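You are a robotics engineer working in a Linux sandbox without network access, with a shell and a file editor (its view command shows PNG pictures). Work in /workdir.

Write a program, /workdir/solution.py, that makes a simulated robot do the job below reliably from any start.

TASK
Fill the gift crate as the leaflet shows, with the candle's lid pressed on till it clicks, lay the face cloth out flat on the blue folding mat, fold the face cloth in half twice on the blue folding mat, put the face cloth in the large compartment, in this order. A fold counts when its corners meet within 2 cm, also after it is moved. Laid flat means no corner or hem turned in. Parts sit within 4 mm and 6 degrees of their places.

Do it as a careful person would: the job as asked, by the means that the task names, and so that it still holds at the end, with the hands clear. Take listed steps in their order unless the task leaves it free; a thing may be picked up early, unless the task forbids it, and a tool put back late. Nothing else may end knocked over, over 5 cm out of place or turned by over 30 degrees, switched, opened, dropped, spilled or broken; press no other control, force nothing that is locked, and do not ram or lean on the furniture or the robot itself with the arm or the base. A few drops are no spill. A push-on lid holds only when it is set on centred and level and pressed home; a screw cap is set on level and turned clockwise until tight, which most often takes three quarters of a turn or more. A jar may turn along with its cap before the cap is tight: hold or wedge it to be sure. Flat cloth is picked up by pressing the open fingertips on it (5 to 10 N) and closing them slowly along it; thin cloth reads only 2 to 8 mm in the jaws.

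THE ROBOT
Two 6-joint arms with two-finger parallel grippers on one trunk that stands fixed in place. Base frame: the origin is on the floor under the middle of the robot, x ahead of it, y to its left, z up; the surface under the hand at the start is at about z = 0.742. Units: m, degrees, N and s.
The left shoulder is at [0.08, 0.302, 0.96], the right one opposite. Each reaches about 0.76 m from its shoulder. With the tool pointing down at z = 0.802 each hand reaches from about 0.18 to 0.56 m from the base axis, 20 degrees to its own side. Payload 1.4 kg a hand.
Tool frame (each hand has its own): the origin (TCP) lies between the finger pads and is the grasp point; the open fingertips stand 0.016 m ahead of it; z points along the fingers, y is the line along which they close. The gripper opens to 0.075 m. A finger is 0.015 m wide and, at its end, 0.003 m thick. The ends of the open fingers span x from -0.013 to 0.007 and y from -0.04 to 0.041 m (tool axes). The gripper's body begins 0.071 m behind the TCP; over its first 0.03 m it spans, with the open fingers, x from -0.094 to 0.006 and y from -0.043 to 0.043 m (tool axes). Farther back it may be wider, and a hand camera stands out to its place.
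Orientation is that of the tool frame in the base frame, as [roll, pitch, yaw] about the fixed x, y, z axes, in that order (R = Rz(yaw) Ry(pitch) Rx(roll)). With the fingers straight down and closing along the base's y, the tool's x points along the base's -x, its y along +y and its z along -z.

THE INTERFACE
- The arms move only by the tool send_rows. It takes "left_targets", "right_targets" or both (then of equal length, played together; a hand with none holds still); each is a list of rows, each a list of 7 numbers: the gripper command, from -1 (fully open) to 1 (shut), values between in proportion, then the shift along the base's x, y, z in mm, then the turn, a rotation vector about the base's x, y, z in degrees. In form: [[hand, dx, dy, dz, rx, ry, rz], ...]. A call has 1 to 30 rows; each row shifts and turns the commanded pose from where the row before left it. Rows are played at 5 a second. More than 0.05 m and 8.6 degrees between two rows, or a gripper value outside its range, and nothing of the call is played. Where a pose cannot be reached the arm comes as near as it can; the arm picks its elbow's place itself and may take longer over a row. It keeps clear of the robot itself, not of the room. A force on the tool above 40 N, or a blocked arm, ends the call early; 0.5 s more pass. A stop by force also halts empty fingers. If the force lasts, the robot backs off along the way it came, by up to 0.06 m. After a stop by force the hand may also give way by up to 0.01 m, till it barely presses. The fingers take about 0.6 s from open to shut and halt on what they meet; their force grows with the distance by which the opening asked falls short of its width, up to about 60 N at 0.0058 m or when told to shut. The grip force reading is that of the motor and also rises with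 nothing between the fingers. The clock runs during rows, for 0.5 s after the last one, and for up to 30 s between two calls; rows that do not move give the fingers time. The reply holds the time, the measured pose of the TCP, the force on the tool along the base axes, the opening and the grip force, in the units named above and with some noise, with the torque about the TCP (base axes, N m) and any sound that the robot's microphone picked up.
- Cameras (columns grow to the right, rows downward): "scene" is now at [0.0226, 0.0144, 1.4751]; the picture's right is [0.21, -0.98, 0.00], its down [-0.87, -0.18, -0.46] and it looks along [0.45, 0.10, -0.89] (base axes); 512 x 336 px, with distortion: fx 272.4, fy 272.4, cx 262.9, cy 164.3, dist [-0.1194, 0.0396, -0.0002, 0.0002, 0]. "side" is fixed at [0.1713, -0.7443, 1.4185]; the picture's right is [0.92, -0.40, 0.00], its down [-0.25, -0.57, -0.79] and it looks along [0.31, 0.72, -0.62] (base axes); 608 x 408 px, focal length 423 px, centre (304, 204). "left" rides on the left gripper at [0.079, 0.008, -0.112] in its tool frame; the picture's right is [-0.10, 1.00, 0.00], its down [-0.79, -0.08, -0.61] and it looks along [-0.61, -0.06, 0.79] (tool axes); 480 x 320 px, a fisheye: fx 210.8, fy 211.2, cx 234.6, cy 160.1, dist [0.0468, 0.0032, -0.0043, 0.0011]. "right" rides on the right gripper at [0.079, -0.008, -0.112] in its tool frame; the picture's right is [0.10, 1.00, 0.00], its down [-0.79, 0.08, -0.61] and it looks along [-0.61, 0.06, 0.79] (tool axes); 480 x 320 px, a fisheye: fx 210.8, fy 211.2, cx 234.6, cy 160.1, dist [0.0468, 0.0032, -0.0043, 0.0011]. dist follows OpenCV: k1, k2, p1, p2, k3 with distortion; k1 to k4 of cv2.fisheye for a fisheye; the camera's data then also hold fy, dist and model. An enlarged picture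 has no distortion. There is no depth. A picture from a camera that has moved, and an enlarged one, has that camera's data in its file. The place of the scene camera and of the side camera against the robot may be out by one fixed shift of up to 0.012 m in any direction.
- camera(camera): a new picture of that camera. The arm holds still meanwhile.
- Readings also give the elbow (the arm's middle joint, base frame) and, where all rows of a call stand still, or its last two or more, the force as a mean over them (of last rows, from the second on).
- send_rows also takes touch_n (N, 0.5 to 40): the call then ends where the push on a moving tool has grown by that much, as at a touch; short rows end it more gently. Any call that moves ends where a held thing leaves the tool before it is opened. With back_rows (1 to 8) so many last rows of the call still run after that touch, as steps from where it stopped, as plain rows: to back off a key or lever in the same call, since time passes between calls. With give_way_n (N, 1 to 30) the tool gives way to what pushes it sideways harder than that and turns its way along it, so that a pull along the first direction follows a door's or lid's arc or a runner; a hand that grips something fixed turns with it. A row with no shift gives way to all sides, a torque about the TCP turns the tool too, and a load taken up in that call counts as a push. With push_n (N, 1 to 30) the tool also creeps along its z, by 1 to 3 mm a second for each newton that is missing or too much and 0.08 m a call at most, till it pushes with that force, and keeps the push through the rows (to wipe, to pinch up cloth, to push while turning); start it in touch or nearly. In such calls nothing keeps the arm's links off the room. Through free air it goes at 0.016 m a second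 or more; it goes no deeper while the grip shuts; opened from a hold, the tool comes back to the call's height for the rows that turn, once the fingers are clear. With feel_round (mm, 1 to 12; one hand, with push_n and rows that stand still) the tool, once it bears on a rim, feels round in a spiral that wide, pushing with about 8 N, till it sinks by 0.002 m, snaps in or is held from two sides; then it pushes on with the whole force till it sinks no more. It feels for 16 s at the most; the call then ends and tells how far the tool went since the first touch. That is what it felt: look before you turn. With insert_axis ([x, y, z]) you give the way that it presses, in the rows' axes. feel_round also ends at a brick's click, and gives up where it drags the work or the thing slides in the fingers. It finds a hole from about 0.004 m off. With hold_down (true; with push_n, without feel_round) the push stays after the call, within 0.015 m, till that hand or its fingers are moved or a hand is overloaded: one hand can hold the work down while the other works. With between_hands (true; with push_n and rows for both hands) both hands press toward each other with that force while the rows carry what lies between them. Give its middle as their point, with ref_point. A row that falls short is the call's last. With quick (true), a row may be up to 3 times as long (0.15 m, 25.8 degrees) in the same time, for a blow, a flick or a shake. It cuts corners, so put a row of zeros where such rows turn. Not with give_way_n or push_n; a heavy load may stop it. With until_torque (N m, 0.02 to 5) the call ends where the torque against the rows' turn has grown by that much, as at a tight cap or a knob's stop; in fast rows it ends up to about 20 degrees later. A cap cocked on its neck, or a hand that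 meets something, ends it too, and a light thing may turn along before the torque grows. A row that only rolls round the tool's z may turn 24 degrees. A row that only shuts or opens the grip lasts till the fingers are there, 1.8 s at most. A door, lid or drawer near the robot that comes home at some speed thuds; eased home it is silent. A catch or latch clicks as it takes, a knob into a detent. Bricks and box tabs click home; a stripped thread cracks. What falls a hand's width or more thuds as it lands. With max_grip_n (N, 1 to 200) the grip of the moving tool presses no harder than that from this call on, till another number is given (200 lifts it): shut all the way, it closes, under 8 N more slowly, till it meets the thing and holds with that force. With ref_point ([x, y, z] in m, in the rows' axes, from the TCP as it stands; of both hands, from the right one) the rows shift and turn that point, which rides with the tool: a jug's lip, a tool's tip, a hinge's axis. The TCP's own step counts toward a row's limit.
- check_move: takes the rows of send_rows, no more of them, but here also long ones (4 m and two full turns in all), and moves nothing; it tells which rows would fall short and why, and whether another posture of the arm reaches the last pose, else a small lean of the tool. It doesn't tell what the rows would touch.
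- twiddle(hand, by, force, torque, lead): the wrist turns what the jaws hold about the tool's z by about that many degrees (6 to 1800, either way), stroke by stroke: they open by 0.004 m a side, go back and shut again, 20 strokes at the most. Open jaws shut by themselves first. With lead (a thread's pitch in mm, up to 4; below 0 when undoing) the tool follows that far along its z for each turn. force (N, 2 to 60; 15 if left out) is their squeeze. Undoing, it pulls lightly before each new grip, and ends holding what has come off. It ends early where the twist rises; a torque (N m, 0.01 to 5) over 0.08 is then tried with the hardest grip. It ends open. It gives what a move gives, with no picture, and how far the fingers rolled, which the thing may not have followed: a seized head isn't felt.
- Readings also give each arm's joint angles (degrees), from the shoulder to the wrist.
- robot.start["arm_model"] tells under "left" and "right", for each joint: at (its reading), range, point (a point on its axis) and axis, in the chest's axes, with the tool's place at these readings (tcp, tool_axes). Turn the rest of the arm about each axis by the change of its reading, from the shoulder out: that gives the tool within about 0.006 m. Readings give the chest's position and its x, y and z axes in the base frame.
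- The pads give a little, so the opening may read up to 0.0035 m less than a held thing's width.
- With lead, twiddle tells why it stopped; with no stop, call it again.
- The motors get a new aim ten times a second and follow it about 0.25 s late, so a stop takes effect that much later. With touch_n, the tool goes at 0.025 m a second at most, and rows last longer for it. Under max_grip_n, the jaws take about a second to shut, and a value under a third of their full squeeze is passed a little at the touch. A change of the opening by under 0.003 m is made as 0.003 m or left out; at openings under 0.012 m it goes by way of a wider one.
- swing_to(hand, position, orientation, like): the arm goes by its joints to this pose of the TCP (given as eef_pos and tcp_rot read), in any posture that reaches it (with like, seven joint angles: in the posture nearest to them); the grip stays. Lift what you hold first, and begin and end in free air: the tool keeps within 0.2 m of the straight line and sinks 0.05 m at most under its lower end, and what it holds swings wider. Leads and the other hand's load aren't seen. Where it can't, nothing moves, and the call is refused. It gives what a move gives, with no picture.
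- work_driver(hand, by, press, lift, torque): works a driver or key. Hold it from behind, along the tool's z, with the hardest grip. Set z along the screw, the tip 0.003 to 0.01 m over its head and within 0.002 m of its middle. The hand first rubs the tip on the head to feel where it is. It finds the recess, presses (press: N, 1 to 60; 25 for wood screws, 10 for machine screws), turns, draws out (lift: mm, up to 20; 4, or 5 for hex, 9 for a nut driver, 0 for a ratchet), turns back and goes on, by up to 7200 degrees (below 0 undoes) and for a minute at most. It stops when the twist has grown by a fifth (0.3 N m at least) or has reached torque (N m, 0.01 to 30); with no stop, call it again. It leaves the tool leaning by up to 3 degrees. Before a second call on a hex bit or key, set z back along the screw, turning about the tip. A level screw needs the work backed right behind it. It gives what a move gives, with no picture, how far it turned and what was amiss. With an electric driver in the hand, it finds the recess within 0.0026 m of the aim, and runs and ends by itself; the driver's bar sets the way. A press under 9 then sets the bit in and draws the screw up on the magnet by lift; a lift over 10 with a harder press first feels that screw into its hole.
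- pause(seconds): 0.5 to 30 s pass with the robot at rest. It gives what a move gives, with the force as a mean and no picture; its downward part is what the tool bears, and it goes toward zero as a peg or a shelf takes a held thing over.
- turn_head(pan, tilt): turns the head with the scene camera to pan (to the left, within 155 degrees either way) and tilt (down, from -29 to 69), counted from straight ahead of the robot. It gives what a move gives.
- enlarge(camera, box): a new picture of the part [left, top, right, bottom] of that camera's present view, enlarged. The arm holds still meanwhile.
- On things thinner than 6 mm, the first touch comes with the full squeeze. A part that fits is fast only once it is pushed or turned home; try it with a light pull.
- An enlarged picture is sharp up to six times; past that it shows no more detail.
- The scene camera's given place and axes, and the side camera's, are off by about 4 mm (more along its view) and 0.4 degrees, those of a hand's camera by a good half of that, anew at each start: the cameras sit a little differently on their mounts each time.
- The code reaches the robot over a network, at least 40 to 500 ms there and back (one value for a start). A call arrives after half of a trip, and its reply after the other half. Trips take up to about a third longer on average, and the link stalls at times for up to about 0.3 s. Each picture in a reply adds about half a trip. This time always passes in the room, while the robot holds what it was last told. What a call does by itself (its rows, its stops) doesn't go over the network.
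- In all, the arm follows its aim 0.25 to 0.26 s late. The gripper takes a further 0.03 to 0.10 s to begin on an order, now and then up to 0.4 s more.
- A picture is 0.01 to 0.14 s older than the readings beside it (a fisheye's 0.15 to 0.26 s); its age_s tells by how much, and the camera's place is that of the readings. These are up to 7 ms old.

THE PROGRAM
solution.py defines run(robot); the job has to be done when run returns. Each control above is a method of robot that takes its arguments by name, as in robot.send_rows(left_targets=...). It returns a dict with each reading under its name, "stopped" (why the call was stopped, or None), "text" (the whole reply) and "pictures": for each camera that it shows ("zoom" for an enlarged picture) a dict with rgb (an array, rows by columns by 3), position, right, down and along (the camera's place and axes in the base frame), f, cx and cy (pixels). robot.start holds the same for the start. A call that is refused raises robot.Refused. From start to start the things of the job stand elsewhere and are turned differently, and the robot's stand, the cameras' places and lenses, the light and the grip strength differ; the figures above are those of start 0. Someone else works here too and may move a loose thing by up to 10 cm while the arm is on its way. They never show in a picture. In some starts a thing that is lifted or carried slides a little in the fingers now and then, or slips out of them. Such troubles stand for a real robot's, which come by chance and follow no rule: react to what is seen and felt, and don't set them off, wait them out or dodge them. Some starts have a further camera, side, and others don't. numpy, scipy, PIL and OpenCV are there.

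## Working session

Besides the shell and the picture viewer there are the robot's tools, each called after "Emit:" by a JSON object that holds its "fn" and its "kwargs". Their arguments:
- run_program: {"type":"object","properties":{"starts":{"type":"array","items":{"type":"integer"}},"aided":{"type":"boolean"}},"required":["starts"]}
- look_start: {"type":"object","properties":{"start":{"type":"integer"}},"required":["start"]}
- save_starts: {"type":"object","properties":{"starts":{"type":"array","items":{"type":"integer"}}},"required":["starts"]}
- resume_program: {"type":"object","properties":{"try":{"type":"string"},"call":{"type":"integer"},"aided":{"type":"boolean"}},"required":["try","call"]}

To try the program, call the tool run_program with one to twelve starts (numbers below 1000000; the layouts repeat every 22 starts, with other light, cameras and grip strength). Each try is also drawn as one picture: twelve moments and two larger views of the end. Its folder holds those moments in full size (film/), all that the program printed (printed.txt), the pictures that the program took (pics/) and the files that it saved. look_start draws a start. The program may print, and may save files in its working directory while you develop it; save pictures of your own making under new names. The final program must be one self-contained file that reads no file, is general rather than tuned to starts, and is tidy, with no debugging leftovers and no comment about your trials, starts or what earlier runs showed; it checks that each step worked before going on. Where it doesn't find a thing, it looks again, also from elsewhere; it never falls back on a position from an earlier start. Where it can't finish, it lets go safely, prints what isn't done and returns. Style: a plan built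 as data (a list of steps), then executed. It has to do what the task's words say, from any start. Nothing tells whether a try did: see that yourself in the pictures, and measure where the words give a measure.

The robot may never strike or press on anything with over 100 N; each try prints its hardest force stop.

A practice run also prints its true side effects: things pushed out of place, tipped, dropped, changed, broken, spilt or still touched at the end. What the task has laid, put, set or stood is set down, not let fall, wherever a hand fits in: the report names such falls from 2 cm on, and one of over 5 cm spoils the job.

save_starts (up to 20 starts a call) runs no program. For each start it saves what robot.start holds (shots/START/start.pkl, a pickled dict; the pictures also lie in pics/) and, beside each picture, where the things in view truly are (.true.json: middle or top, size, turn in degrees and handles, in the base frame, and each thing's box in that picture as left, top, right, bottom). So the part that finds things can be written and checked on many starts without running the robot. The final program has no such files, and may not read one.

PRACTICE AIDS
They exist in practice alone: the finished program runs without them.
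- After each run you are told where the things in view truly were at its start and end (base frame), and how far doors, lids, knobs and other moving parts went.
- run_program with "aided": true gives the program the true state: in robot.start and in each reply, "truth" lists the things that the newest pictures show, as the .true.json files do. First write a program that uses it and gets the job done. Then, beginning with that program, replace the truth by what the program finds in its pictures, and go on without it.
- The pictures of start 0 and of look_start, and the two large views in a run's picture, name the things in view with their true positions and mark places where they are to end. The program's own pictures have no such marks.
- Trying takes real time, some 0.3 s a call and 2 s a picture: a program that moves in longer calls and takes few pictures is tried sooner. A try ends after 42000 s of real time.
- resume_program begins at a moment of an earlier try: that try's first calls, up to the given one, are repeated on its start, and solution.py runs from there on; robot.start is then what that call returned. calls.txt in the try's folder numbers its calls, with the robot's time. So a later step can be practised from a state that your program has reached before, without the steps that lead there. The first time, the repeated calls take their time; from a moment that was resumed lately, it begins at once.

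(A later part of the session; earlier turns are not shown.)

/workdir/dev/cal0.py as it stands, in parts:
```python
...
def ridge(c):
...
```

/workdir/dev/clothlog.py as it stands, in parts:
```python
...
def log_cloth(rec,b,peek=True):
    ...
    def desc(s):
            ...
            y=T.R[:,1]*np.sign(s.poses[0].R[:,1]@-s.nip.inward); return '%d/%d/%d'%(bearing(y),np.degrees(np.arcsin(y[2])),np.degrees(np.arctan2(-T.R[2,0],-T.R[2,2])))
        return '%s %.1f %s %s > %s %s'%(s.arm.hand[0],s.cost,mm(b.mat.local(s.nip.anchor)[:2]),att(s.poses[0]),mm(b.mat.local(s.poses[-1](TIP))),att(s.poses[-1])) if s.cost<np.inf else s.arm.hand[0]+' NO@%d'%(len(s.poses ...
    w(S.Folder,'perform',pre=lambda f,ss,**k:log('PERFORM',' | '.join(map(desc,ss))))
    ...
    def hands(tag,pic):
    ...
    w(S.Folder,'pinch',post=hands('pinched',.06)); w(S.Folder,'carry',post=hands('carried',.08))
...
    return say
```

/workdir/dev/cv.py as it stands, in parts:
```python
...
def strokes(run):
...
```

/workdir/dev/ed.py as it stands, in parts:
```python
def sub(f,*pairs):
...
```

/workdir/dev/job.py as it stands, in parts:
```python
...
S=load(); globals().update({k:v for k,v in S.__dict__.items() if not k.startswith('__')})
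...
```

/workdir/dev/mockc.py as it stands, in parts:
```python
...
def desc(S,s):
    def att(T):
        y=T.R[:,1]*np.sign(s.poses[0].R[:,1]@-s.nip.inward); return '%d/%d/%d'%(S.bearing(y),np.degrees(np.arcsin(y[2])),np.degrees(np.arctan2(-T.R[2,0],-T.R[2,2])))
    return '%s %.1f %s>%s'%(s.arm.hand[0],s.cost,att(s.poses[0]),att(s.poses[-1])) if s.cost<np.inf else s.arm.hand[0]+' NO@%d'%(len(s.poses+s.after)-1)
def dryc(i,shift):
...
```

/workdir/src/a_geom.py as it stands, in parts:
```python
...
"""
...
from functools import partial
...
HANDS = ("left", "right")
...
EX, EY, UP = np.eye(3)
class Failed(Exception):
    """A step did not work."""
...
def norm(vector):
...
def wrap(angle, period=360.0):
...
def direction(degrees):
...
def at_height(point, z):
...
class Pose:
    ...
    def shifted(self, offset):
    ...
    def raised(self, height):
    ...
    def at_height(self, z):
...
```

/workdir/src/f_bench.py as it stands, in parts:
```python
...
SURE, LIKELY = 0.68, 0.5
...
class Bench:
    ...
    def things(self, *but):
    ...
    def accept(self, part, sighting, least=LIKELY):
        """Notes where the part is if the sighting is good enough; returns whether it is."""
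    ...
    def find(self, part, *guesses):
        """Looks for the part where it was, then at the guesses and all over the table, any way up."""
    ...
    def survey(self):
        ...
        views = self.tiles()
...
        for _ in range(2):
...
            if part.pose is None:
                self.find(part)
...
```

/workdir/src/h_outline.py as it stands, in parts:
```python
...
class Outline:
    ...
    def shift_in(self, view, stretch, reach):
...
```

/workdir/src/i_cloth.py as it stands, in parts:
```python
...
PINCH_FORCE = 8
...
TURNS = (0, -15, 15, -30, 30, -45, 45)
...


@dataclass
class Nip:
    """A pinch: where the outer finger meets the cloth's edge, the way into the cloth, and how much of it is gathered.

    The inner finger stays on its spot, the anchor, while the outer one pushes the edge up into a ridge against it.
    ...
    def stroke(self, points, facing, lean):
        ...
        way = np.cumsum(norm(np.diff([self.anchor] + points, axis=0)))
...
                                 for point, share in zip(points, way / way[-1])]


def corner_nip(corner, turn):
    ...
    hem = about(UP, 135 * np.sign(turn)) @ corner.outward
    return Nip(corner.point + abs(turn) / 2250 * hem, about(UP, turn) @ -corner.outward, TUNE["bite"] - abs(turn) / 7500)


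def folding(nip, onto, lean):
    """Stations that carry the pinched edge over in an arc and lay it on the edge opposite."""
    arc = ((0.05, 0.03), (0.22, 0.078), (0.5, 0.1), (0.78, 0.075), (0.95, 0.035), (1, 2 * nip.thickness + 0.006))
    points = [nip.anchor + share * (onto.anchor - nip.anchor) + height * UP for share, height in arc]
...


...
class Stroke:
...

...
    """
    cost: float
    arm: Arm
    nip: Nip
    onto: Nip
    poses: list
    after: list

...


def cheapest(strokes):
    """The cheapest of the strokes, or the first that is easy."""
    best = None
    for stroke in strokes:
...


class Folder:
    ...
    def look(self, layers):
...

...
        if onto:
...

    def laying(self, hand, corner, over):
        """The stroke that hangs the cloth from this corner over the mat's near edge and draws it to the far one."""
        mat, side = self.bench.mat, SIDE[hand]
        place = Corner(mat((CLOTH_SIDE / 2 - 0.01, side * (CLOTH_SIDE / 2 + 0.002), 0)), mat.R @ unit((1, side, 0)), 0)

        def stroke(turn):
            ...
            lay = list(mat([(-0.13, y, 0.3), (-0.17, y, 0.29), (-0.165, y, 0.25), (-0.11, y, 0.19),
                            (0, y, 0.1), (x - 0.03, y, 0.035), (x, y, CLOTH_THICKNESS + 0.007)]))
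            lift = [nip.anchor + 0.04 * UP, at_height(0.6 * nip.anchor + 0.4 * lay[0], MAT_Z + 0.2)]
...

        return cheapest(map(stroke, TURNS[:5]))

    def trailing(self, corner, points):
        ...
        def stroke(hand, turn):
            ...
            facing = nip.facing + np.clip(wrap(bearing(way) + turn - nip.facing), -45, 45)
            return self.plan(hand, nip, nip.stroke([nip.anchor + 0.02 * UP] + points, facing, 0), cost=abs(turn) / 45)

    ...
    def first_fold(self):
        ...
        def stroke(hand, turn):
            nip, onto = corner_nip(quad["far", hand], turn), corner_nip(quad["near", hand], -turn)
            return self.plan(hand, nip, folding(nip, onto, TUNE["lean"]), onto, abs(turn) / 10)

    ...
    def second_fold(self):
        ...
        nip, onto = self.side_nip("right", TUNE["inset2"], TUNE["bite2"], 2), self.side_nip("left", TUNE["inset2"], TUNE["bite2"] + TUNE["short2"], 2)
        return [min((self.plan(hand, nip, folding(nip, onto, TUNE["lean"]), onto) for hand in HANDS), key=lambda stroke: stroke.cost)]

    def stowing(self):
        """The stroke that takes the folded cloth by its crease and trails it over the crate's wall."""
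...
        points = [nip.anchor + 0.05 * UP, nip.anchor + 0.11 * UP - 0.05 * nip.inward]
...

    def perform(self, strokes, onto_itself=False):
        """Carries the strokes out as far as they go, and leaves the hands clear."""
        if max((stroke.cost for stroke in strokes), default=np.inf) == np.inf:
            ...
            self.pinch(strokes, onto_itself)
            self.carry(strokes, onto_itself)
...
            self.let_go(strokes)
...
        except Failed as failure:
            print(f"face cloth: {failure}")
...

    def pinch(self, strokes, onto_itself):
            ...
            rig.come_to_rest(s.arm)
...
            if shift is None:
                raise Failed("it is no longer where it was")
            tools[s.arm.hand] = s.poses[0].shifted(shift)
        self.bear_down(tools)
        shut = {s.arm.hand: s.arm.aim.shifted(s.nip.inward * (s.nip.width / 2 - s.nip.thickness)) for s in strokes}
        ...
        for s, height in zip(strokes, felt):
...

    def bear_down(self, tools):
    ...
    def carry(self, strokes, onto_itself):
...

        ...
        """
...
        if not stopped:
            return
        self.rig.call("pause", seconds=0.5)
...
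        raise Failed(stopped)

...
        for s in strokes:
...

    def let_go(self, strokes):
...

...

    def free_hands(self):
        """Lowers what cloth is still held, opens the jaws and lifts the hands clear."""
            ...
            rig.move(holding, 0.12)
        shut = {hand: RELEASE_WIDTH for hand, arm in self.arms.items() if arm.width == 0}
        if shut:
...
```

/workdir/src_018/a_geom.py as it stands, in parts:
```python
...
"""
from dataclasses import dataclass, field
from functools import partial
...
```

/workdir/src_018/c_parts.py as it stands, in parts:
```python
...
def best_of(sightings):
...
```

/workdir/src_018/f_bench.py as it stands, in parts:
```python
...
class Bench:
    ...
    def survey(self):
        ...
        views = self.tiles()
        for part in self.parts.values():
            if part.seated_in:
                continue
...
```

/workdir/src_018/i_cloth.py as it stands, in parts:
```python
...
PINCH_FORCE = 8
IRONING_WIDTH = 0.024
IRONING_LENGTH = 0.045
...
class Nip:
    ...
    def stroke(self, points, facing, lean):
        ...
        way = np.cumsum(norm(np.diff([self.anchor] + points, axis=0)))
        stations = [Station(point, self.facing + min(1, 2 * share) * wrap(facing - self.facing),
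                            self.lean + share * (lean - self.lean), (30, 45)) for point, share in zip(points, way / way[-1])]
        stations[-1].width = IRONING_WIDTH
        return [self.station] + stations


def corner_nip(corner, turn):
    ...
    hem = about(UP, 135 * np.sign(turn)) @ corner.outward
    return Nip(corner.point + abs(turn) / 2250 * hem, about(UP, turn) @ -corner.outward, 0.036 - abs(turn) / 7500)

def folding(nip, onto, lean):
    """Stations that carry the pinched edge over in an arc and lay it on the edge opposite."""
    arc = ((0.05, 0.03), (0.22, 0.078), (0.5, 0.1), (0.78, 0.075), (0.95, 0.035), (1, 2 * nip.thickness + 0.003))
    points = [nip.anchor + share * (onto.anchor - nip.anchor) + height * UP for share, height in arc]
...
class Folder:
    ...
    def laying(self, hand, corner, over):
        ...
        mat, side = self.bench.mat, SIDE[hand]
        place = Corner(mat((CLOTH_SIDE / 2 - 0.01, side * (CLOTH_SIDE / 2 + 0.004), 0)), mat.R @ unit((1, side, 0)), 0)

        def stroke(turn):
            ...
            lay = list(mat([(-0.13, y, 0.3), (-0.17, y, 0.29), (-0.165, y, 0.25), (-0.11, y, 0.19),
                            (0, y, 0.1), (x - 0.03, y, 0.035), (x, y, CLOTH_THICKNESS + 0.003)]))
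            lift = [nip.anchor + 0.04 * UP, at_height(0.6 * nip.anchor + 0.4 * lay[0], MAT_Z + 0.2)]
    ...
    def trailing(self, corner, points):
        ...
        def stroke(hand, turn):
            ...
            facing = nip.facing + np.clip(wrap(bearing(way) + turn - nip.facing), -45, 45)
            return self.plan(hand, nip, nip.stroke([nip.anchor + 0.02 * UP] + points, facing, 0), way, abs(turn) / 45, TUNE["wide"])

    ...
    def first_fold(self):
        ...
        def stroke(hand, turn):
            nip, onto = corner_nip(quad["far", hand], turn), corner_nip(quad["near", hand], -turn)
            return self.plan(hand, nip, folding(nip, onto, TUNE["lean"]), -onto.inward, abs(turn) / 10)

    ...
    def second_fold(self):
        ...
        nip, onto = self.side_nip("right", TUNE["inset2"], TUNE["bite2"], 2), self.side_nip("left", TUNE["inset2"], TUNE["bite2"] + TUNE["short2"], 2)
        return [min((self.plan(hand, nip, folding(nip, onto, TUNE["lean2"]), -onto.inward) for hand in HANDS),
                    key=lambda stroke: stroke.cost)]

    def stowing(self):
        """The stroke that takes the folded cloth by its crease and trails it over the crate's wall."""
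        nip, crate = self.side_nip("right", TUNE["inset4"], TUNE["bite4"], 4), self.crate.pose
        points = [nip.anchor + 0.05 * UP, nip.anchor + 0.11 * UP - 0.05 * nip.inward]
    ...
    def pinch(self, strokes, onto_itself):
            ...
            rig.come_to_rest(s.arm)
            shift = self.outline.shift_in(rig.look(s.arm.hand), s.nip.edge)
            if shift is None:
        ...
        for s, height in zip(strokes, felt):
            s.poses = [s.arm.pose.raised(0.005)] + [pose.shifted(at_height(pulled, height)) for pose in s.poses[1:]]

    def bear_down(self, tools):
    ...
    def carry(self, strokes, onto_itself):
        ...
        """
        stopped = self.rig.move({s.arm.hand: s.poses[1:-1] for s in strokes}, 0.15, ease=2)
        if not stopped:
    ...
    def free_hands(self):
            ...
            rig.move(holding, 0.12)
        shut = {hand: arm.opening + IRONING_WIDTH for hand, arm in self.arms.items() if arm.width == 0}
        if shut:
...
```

```bash
cd /workdir/dev; python3 - <<'E'
from ed import sub
sub('src/a_geom.py','from dataclasses import dataclass, field','from dataclasses import dataclass, replace')
sub('src/i_cloth.py',
('IRONING_WIDTH = 0.024','\n\n@dataclass\nclass Nip'),'''RELEASE_WIDTH = 0.046
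SWEEP_WIDTHS = (0.014, 0.066)
TURNS = (0, -15, 15, -30, 30, -45, 45)
TUNE = dict(lean=30, inset2=0.084, bite2=0.034, pulled=0.5, short2=0.003, sweep=5, bite=0.036)
''',
'''        stations = [Station(point, self.facing + min(1, 2 * share) * wrap(facing - self.facing),
                            self.lean + share * (lean - self.lean), (30, 45)) for point, share in zip(points, way / way[-1])]
        stations[-1].width = IRONING_WIDTH
        return [self.station] + stations
''','''        return [self.station] + [Station(point, self.facing + min(1, 2 * share) * wrap(facing - self.facing),
                                         self.lean + share * (lean - self.lean), (30 / self.layers, 45))
                                 for point, share in zip(points, way / way[-1])]
''',
'0.036 - abs(turn) / 7500','TUNE["bite"] - abs(turn) / 7500',
'(1, 2 * nip.thickness + 0.003))','(1, 2 * nip.thickness + 0.006))',
('    """What one hand does with the cloth: its pinch','\n\ndef cheapest'),'''    """What one hand does with the cloth: its pinch, the same pinch where the edge is to lie, and its poses on the way there.

    After that it opens and draws off; then one finger may hold the cloth down while the other sweeps out the ridge.
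    """
    cost: float
    arm: Arm
    nip: Nip
    onto: Nip
    poses: list
    after: list

    def shift(self, offset):
        self.poses, self.after = ([pose.shifted(offset) for pose in poses] for poses in (self.poses, self.after))
''',
('    def plan(self, hand','    def laying'),'''    def plan(self, hand, nip, stations, onto=None, cost=0.0):
        last, outward = stations[-1], -onto.inward if onto else 0 * UP
        after = [replace(last, point=last.point + off, width=RELEASE_WIDTH) for off in (0, 0.02 * outward + 0.015 * UP)]
        if onto:
            held, lean = last.point - 0.01 * outward - 0.008 * UP, TUNE["sweep"] * direction(last.facing) @ outward
            after += [Station(held + width / 2 * outward, last.facing, lean, (30, 0), width) for width in SWEEP_WIDTHS]
        effort, poses = plan_stroke(self.arms[hand], stations + after, self.bench.things())
        return Stroke(cost + effort, self.arms[hand], nip, onto, poses[:len(stations)], poses[len(stations):])

''',
'side * (CLOTH_SIDE / 2 + 0.004), 0)','side * (CLOTH_SIDE / 2 + 0.002), 0)',
'(x, y, CLOTH_THICKNESS + 0.003)','(x, y, CLOTH_THICKNESS + 0.007)',
('            return self.plan(hand, nip, nip.stroke(lift + lay','\n        return cheapest(map'),'''            return self.plan(hand, nip, nip.stroke(lift + lay, end.facing + 180 * over, 30 * over), end, abs(turn) / 15)
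''',
'facing, 0), way, abs(turn) / 45, TUNE["wide"])','facing, 0), cost=abs(turn) / 45)',
'TUNE["lean"]), -onto.inward, abs(turn) / 10)','TUNE["lean"]), onto, abs(turn) / 10)',
'''TUNE["lean2"]), -onto.inward) for hand in HANDS),
                    key=''','''TUNE["lean"]), onto) for hand in HANDS), key=''',
('        nip, crate = self.side_nip("right", TUNE["inset4"]','\n    def perform'),'''        nip, crate = self.side_nip("right", 0.07, 0.036, 4), self.crate.pose
        points = [nip.anchor + 0.05 * UP, nip.anchor + 0.11 * UP - 0.05 * nip.inward]
        points += list(crate([COMPARTMENT + (0, y, z) for y, z in ((0.085, 0.115), (0, 0.08), (-0.037, 0.045), (-0.045, 0.018))]))
        return [self.plan("right", nip, nip.stroke(points, crate.yaw - 90, -10))]
''',
'''            self.carry(strokes, onto_itself)
            self.let_go(strokes)
''','''            self.carry(strokes, onto_itself)
            if onto_itself and len(strokes) == 2:
                self.line_up(strokes)
            self.let_go(strokes)
            if strokes[0].onto:
                self.smooth(strokes)
''',
'''shift = self.outline.shift_in(rig.look(s.arm.hand), s.nip.edge)''','''shift = self.outline.shift_in(rig.look(s.arm.hand), self.outline.stretch(s.nip.edge, s.nip.inward, 0.045), 0.012)''',
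'''            tools[s.arm.hand] = s.poses[0].shifted(shift)
''','''            tools[s.arm.hand] = s.poses[0].shifted(shift)
''',
'''            s.poses = [s.arm.pose.raised(0.005)] + [pose.shifted(at_height(pulled, height)) for pose in s.poses[1:]]
''','''            s.shift(at_height(pulled, height))
            s.poses[0] = s.arm.pose.raised(0.005)
''',
('        stopped = self.rig.move({s.arm.hand: s.poses[1:-1]','    def free_hands'),'''        stopped = self.rig.move({s.arm.hand: s.poses[1:] for s in strokes}, 0.15, ease=3)
        if not stopped:
            return
        self.rig.call("pause", seconds=0.5)
        if any(s.arm.opening > 0.001 for s in strokes):
            reached = np.argmin([norm(pose.p - strokes[0].arm.pose.p) for pose in strokes[0].poses[:-1]])
            back = onto_itself and reached < len(strokes[0].poses) - 3
            self.rig.move({s.arm.hand: s.poses[reached::-1] if back else s.poses[reached + 1:] for s in strokes}, 0.15, ease=2)
        raise Failed(stopped)

    def line_up(self, strokes):
        """Follows the lower corners to where the hands now see them."""
        for s in strokes:
            stretch = self.outline.stretch(s.onto.edge, s.onto.inward, 0.028)
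            shift = self.outline.shift_in(self.rig.look(s.arm.hand), stretch, 0.024)
            if shift is not None:
                s.shift(at_height(s.onto.anchor + shift + 0.003 * EX - s.poses[-1](TIP), 0))
        self.rig.move({s.arm.hand: s.poses[-1] for s in strokes}, 0.05, ease=2)

    def let_go(self, strokes):
        opened, off = ({s.arm.hand: s.after[i] for s in strokes} for i in (0, 1))
        self.rig.move(opened, rows=3, rest=3, widths=dict.fromkeys(opened, RELEASE_WIDTH))
        self.rig.move({hand: [pose, pose.raised(0.035)] for hand, pose in off.items()}, 0.08)

    def smooth(self, strokes):
        held, swept = ({s.arm.hand: s.after[i] for s in strokes} for i in (2, 3))
        self.rig.move({hand: pose.raised(0.045) for hand, pose in held.items()}, 0.15, ease=2, rest=2,
                      widths=dict.fromkeys(held, SWEEP_WIDTHS[0]))
        self.bear_down(held)
        self.rig.move({hand: pose.raised(self.arms[hand].aim.p[2] - held[hand].p[2]) for hand, pose in swept.items()},
                      rows=6, rest=1, widths=dict.fromkeys(held, SWEEP_WIDTHS[1]))

'''.replace('@@',''),
'arm.opening + IRONING_WIDTH for hand','RELEASE_WIDTH for hand')
sub('src/f_bench.py',('        for part in self.parts.values():\n            if part.seated_in:',None),'''        loose = [part for part in self.parts.values() if not part.seated_in]
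        # a part that stands behind another shows more surely once the other is known
        for _ in range(2):
            loose = [part for part in loose
                     if not self.accept(part, best_of(spot(view, part, self.things(), upright=True) for view in views), SURE)]
        for part in loose:
            if part.pose is None:
                self.find(part)
        divider = self.parts["divider"]
        if not divider.seated_in:
            self.fixtures["holder"].pose = divider.pose.at_height(TABLE_Z)
''')
sub('dev/clothlog.py','s.poses[-2](TIP))),att(s.poses[-2]))','s.poses[-1](TIP))),att(s.poses[-1]))',
('    cur=[]','    return say'),'''    w(S.Folder,'line_up',post=hands('lined',0)); w(S.Folder,'let_go',post=hands('released',.1)); w(S.Folder,'smooth',post=hands('ironed',.08))
''')
sub('dev/mockc.py','att(s.poses[-2])','att(s.poses[-1])','(len(s.poses)-1)','(len(s.poses+s.after)-1)')
E
grep -n IRONING ../src/*.py; timeout 500 python3 mockc.py -15 0 2 5 13 19 | cut -c1-420
```

```text
0 [0.38  0.065] l 1.5 -127/-5/-20>-91/0/2 | l 1.6 -127/-5/-20>-91/0/25 | l 1.2 144/-5/32>-125/29/25, r 1.1 -144/-5/25>135/14/25 | l 2.4 48/-5/25>-35/14/17, r 1.8 -39/-5/17>35/14/17 | l 0.7 -87/-10/10>-95/29/2 | r 0.5 -87/-17/10>-90/-10/17 10s
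2 [0.48  0.065] l 0.2 -123/-5/17>-90/0/17 | l 0.5 -123/-5/17>-90/0/32 | l 1.2 144/-5/2>-125/14/32, r 1.7 -144/-5/2>125/14/32 | l 1.8 51/-5/32>-25/29/2, r 3.2 -39/-5/32>20/29/17 | l 0.5 -99/-10/32>-95/29/25 | r 0.4 -90/-17/17>-90/-10/17 7s
5 [ 0.38  -0.085] l 0.4 15/-5/10>45/0/25, r 0.9 -120/-5/-20>-44/0/25 | r 1.6 -120/-5/-20>-80/0/25 | l 0.7 144/-5/40>-135/29/32, r 1.6 -144/-5/25>125/14/25 | l 1.7 48/-5/25>-35/14/17, r 2.6 -42/-5/10>35/14/17 | r 1.2 -90/-10/2>-90/14/2 | r 0.4 -87/-17/10>-92/-10/17 10s
13 [ 0.53  -0.085] l 1.1 25/-5/32>55/0/47, r 1.1 -119/-5/17>-55/0/32 | l 1.4 -125/-5/25>-100/14/47 | l 1.5 144/-5/2>-125/14/47, r 2.0 -144/-5/-5>115/14/32 | l 1.9 53/-5/47>-24/45/17, r 5.0 -69/-5/32>30/29/2 | r 0.9 -99/-10/17>-75/29/32 | r 0.4 -90/-17/24>-95/-9/25 8s
19 [ 0.48  -0.035] l 0.7 12/-5/10>45/0/32, r 1.0 -126/-5/10>-45/0/32 | l 0.9 -132/-5/17>-100/0/40 | l 0.9 144/-5/2>-125/29/40, r 1.5 -144/-5/2>125/14/32 | l 1.4 51/-5/40>-34/29/10, r 2.0 -53/-5/25>25/29/10 | l 0.7 -99/-10/47>-95/29/25 | r 0.3 -90/-17/17>-92/-10/17 6s
```

```bash
cd /workdir && cat dev/x.py && wc -l src/*.py
```

```text
from clothlog import *
VAR=[dict(),dict(inset2=.55),dict(lean=20,lean2=20),dict(inset2=.55,inset4=.35),dict(lean2=20,inset2=.5,bite4=.032),dict(bite2=.04)]
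def whole(rec,seconds=900,troubles=9,keep=None):
    b=begin(rec,seconds,troubles); say=log_cloth(rec,b); B=S.Bench; w=rec.wrap
    for n in('spread','fold','stow'): w(S.Folder,n,pre=lambda f,*a,n=n:(rec.log(n.upper(),*a),save_state(rec,b)))
    w(S.Packer,'pack',pre=lambda k,n:save_state(rec,b))
    def once(r): S.Bench=B; return b
    if keep:
        mp=S.make_plan; S.make_plan=lambda *a:[s for i,s in enumerate(mp(*a)) if i in keep]
    S.Bench=once; S.run(rec)
CLOTH=(0,1,11,12,13,14)
@trial
def run(rec):
    v=VAR[START%6]; S.TUNE.update(v); rec.log('VAR',v); whole(rec,260,5,CLOTH)
   210 src/a_geom.py
   242 src/b_view.py
   308 src/c_parts.py
   248 src/d_rig.py
   270 src/e_plan.py
   165 src/f_bench.py
   333 src/g_crate.py
    85 src/h_outline.py
   359 src/i_cloth.py
    50 src/j_main.py
  2270 total
```

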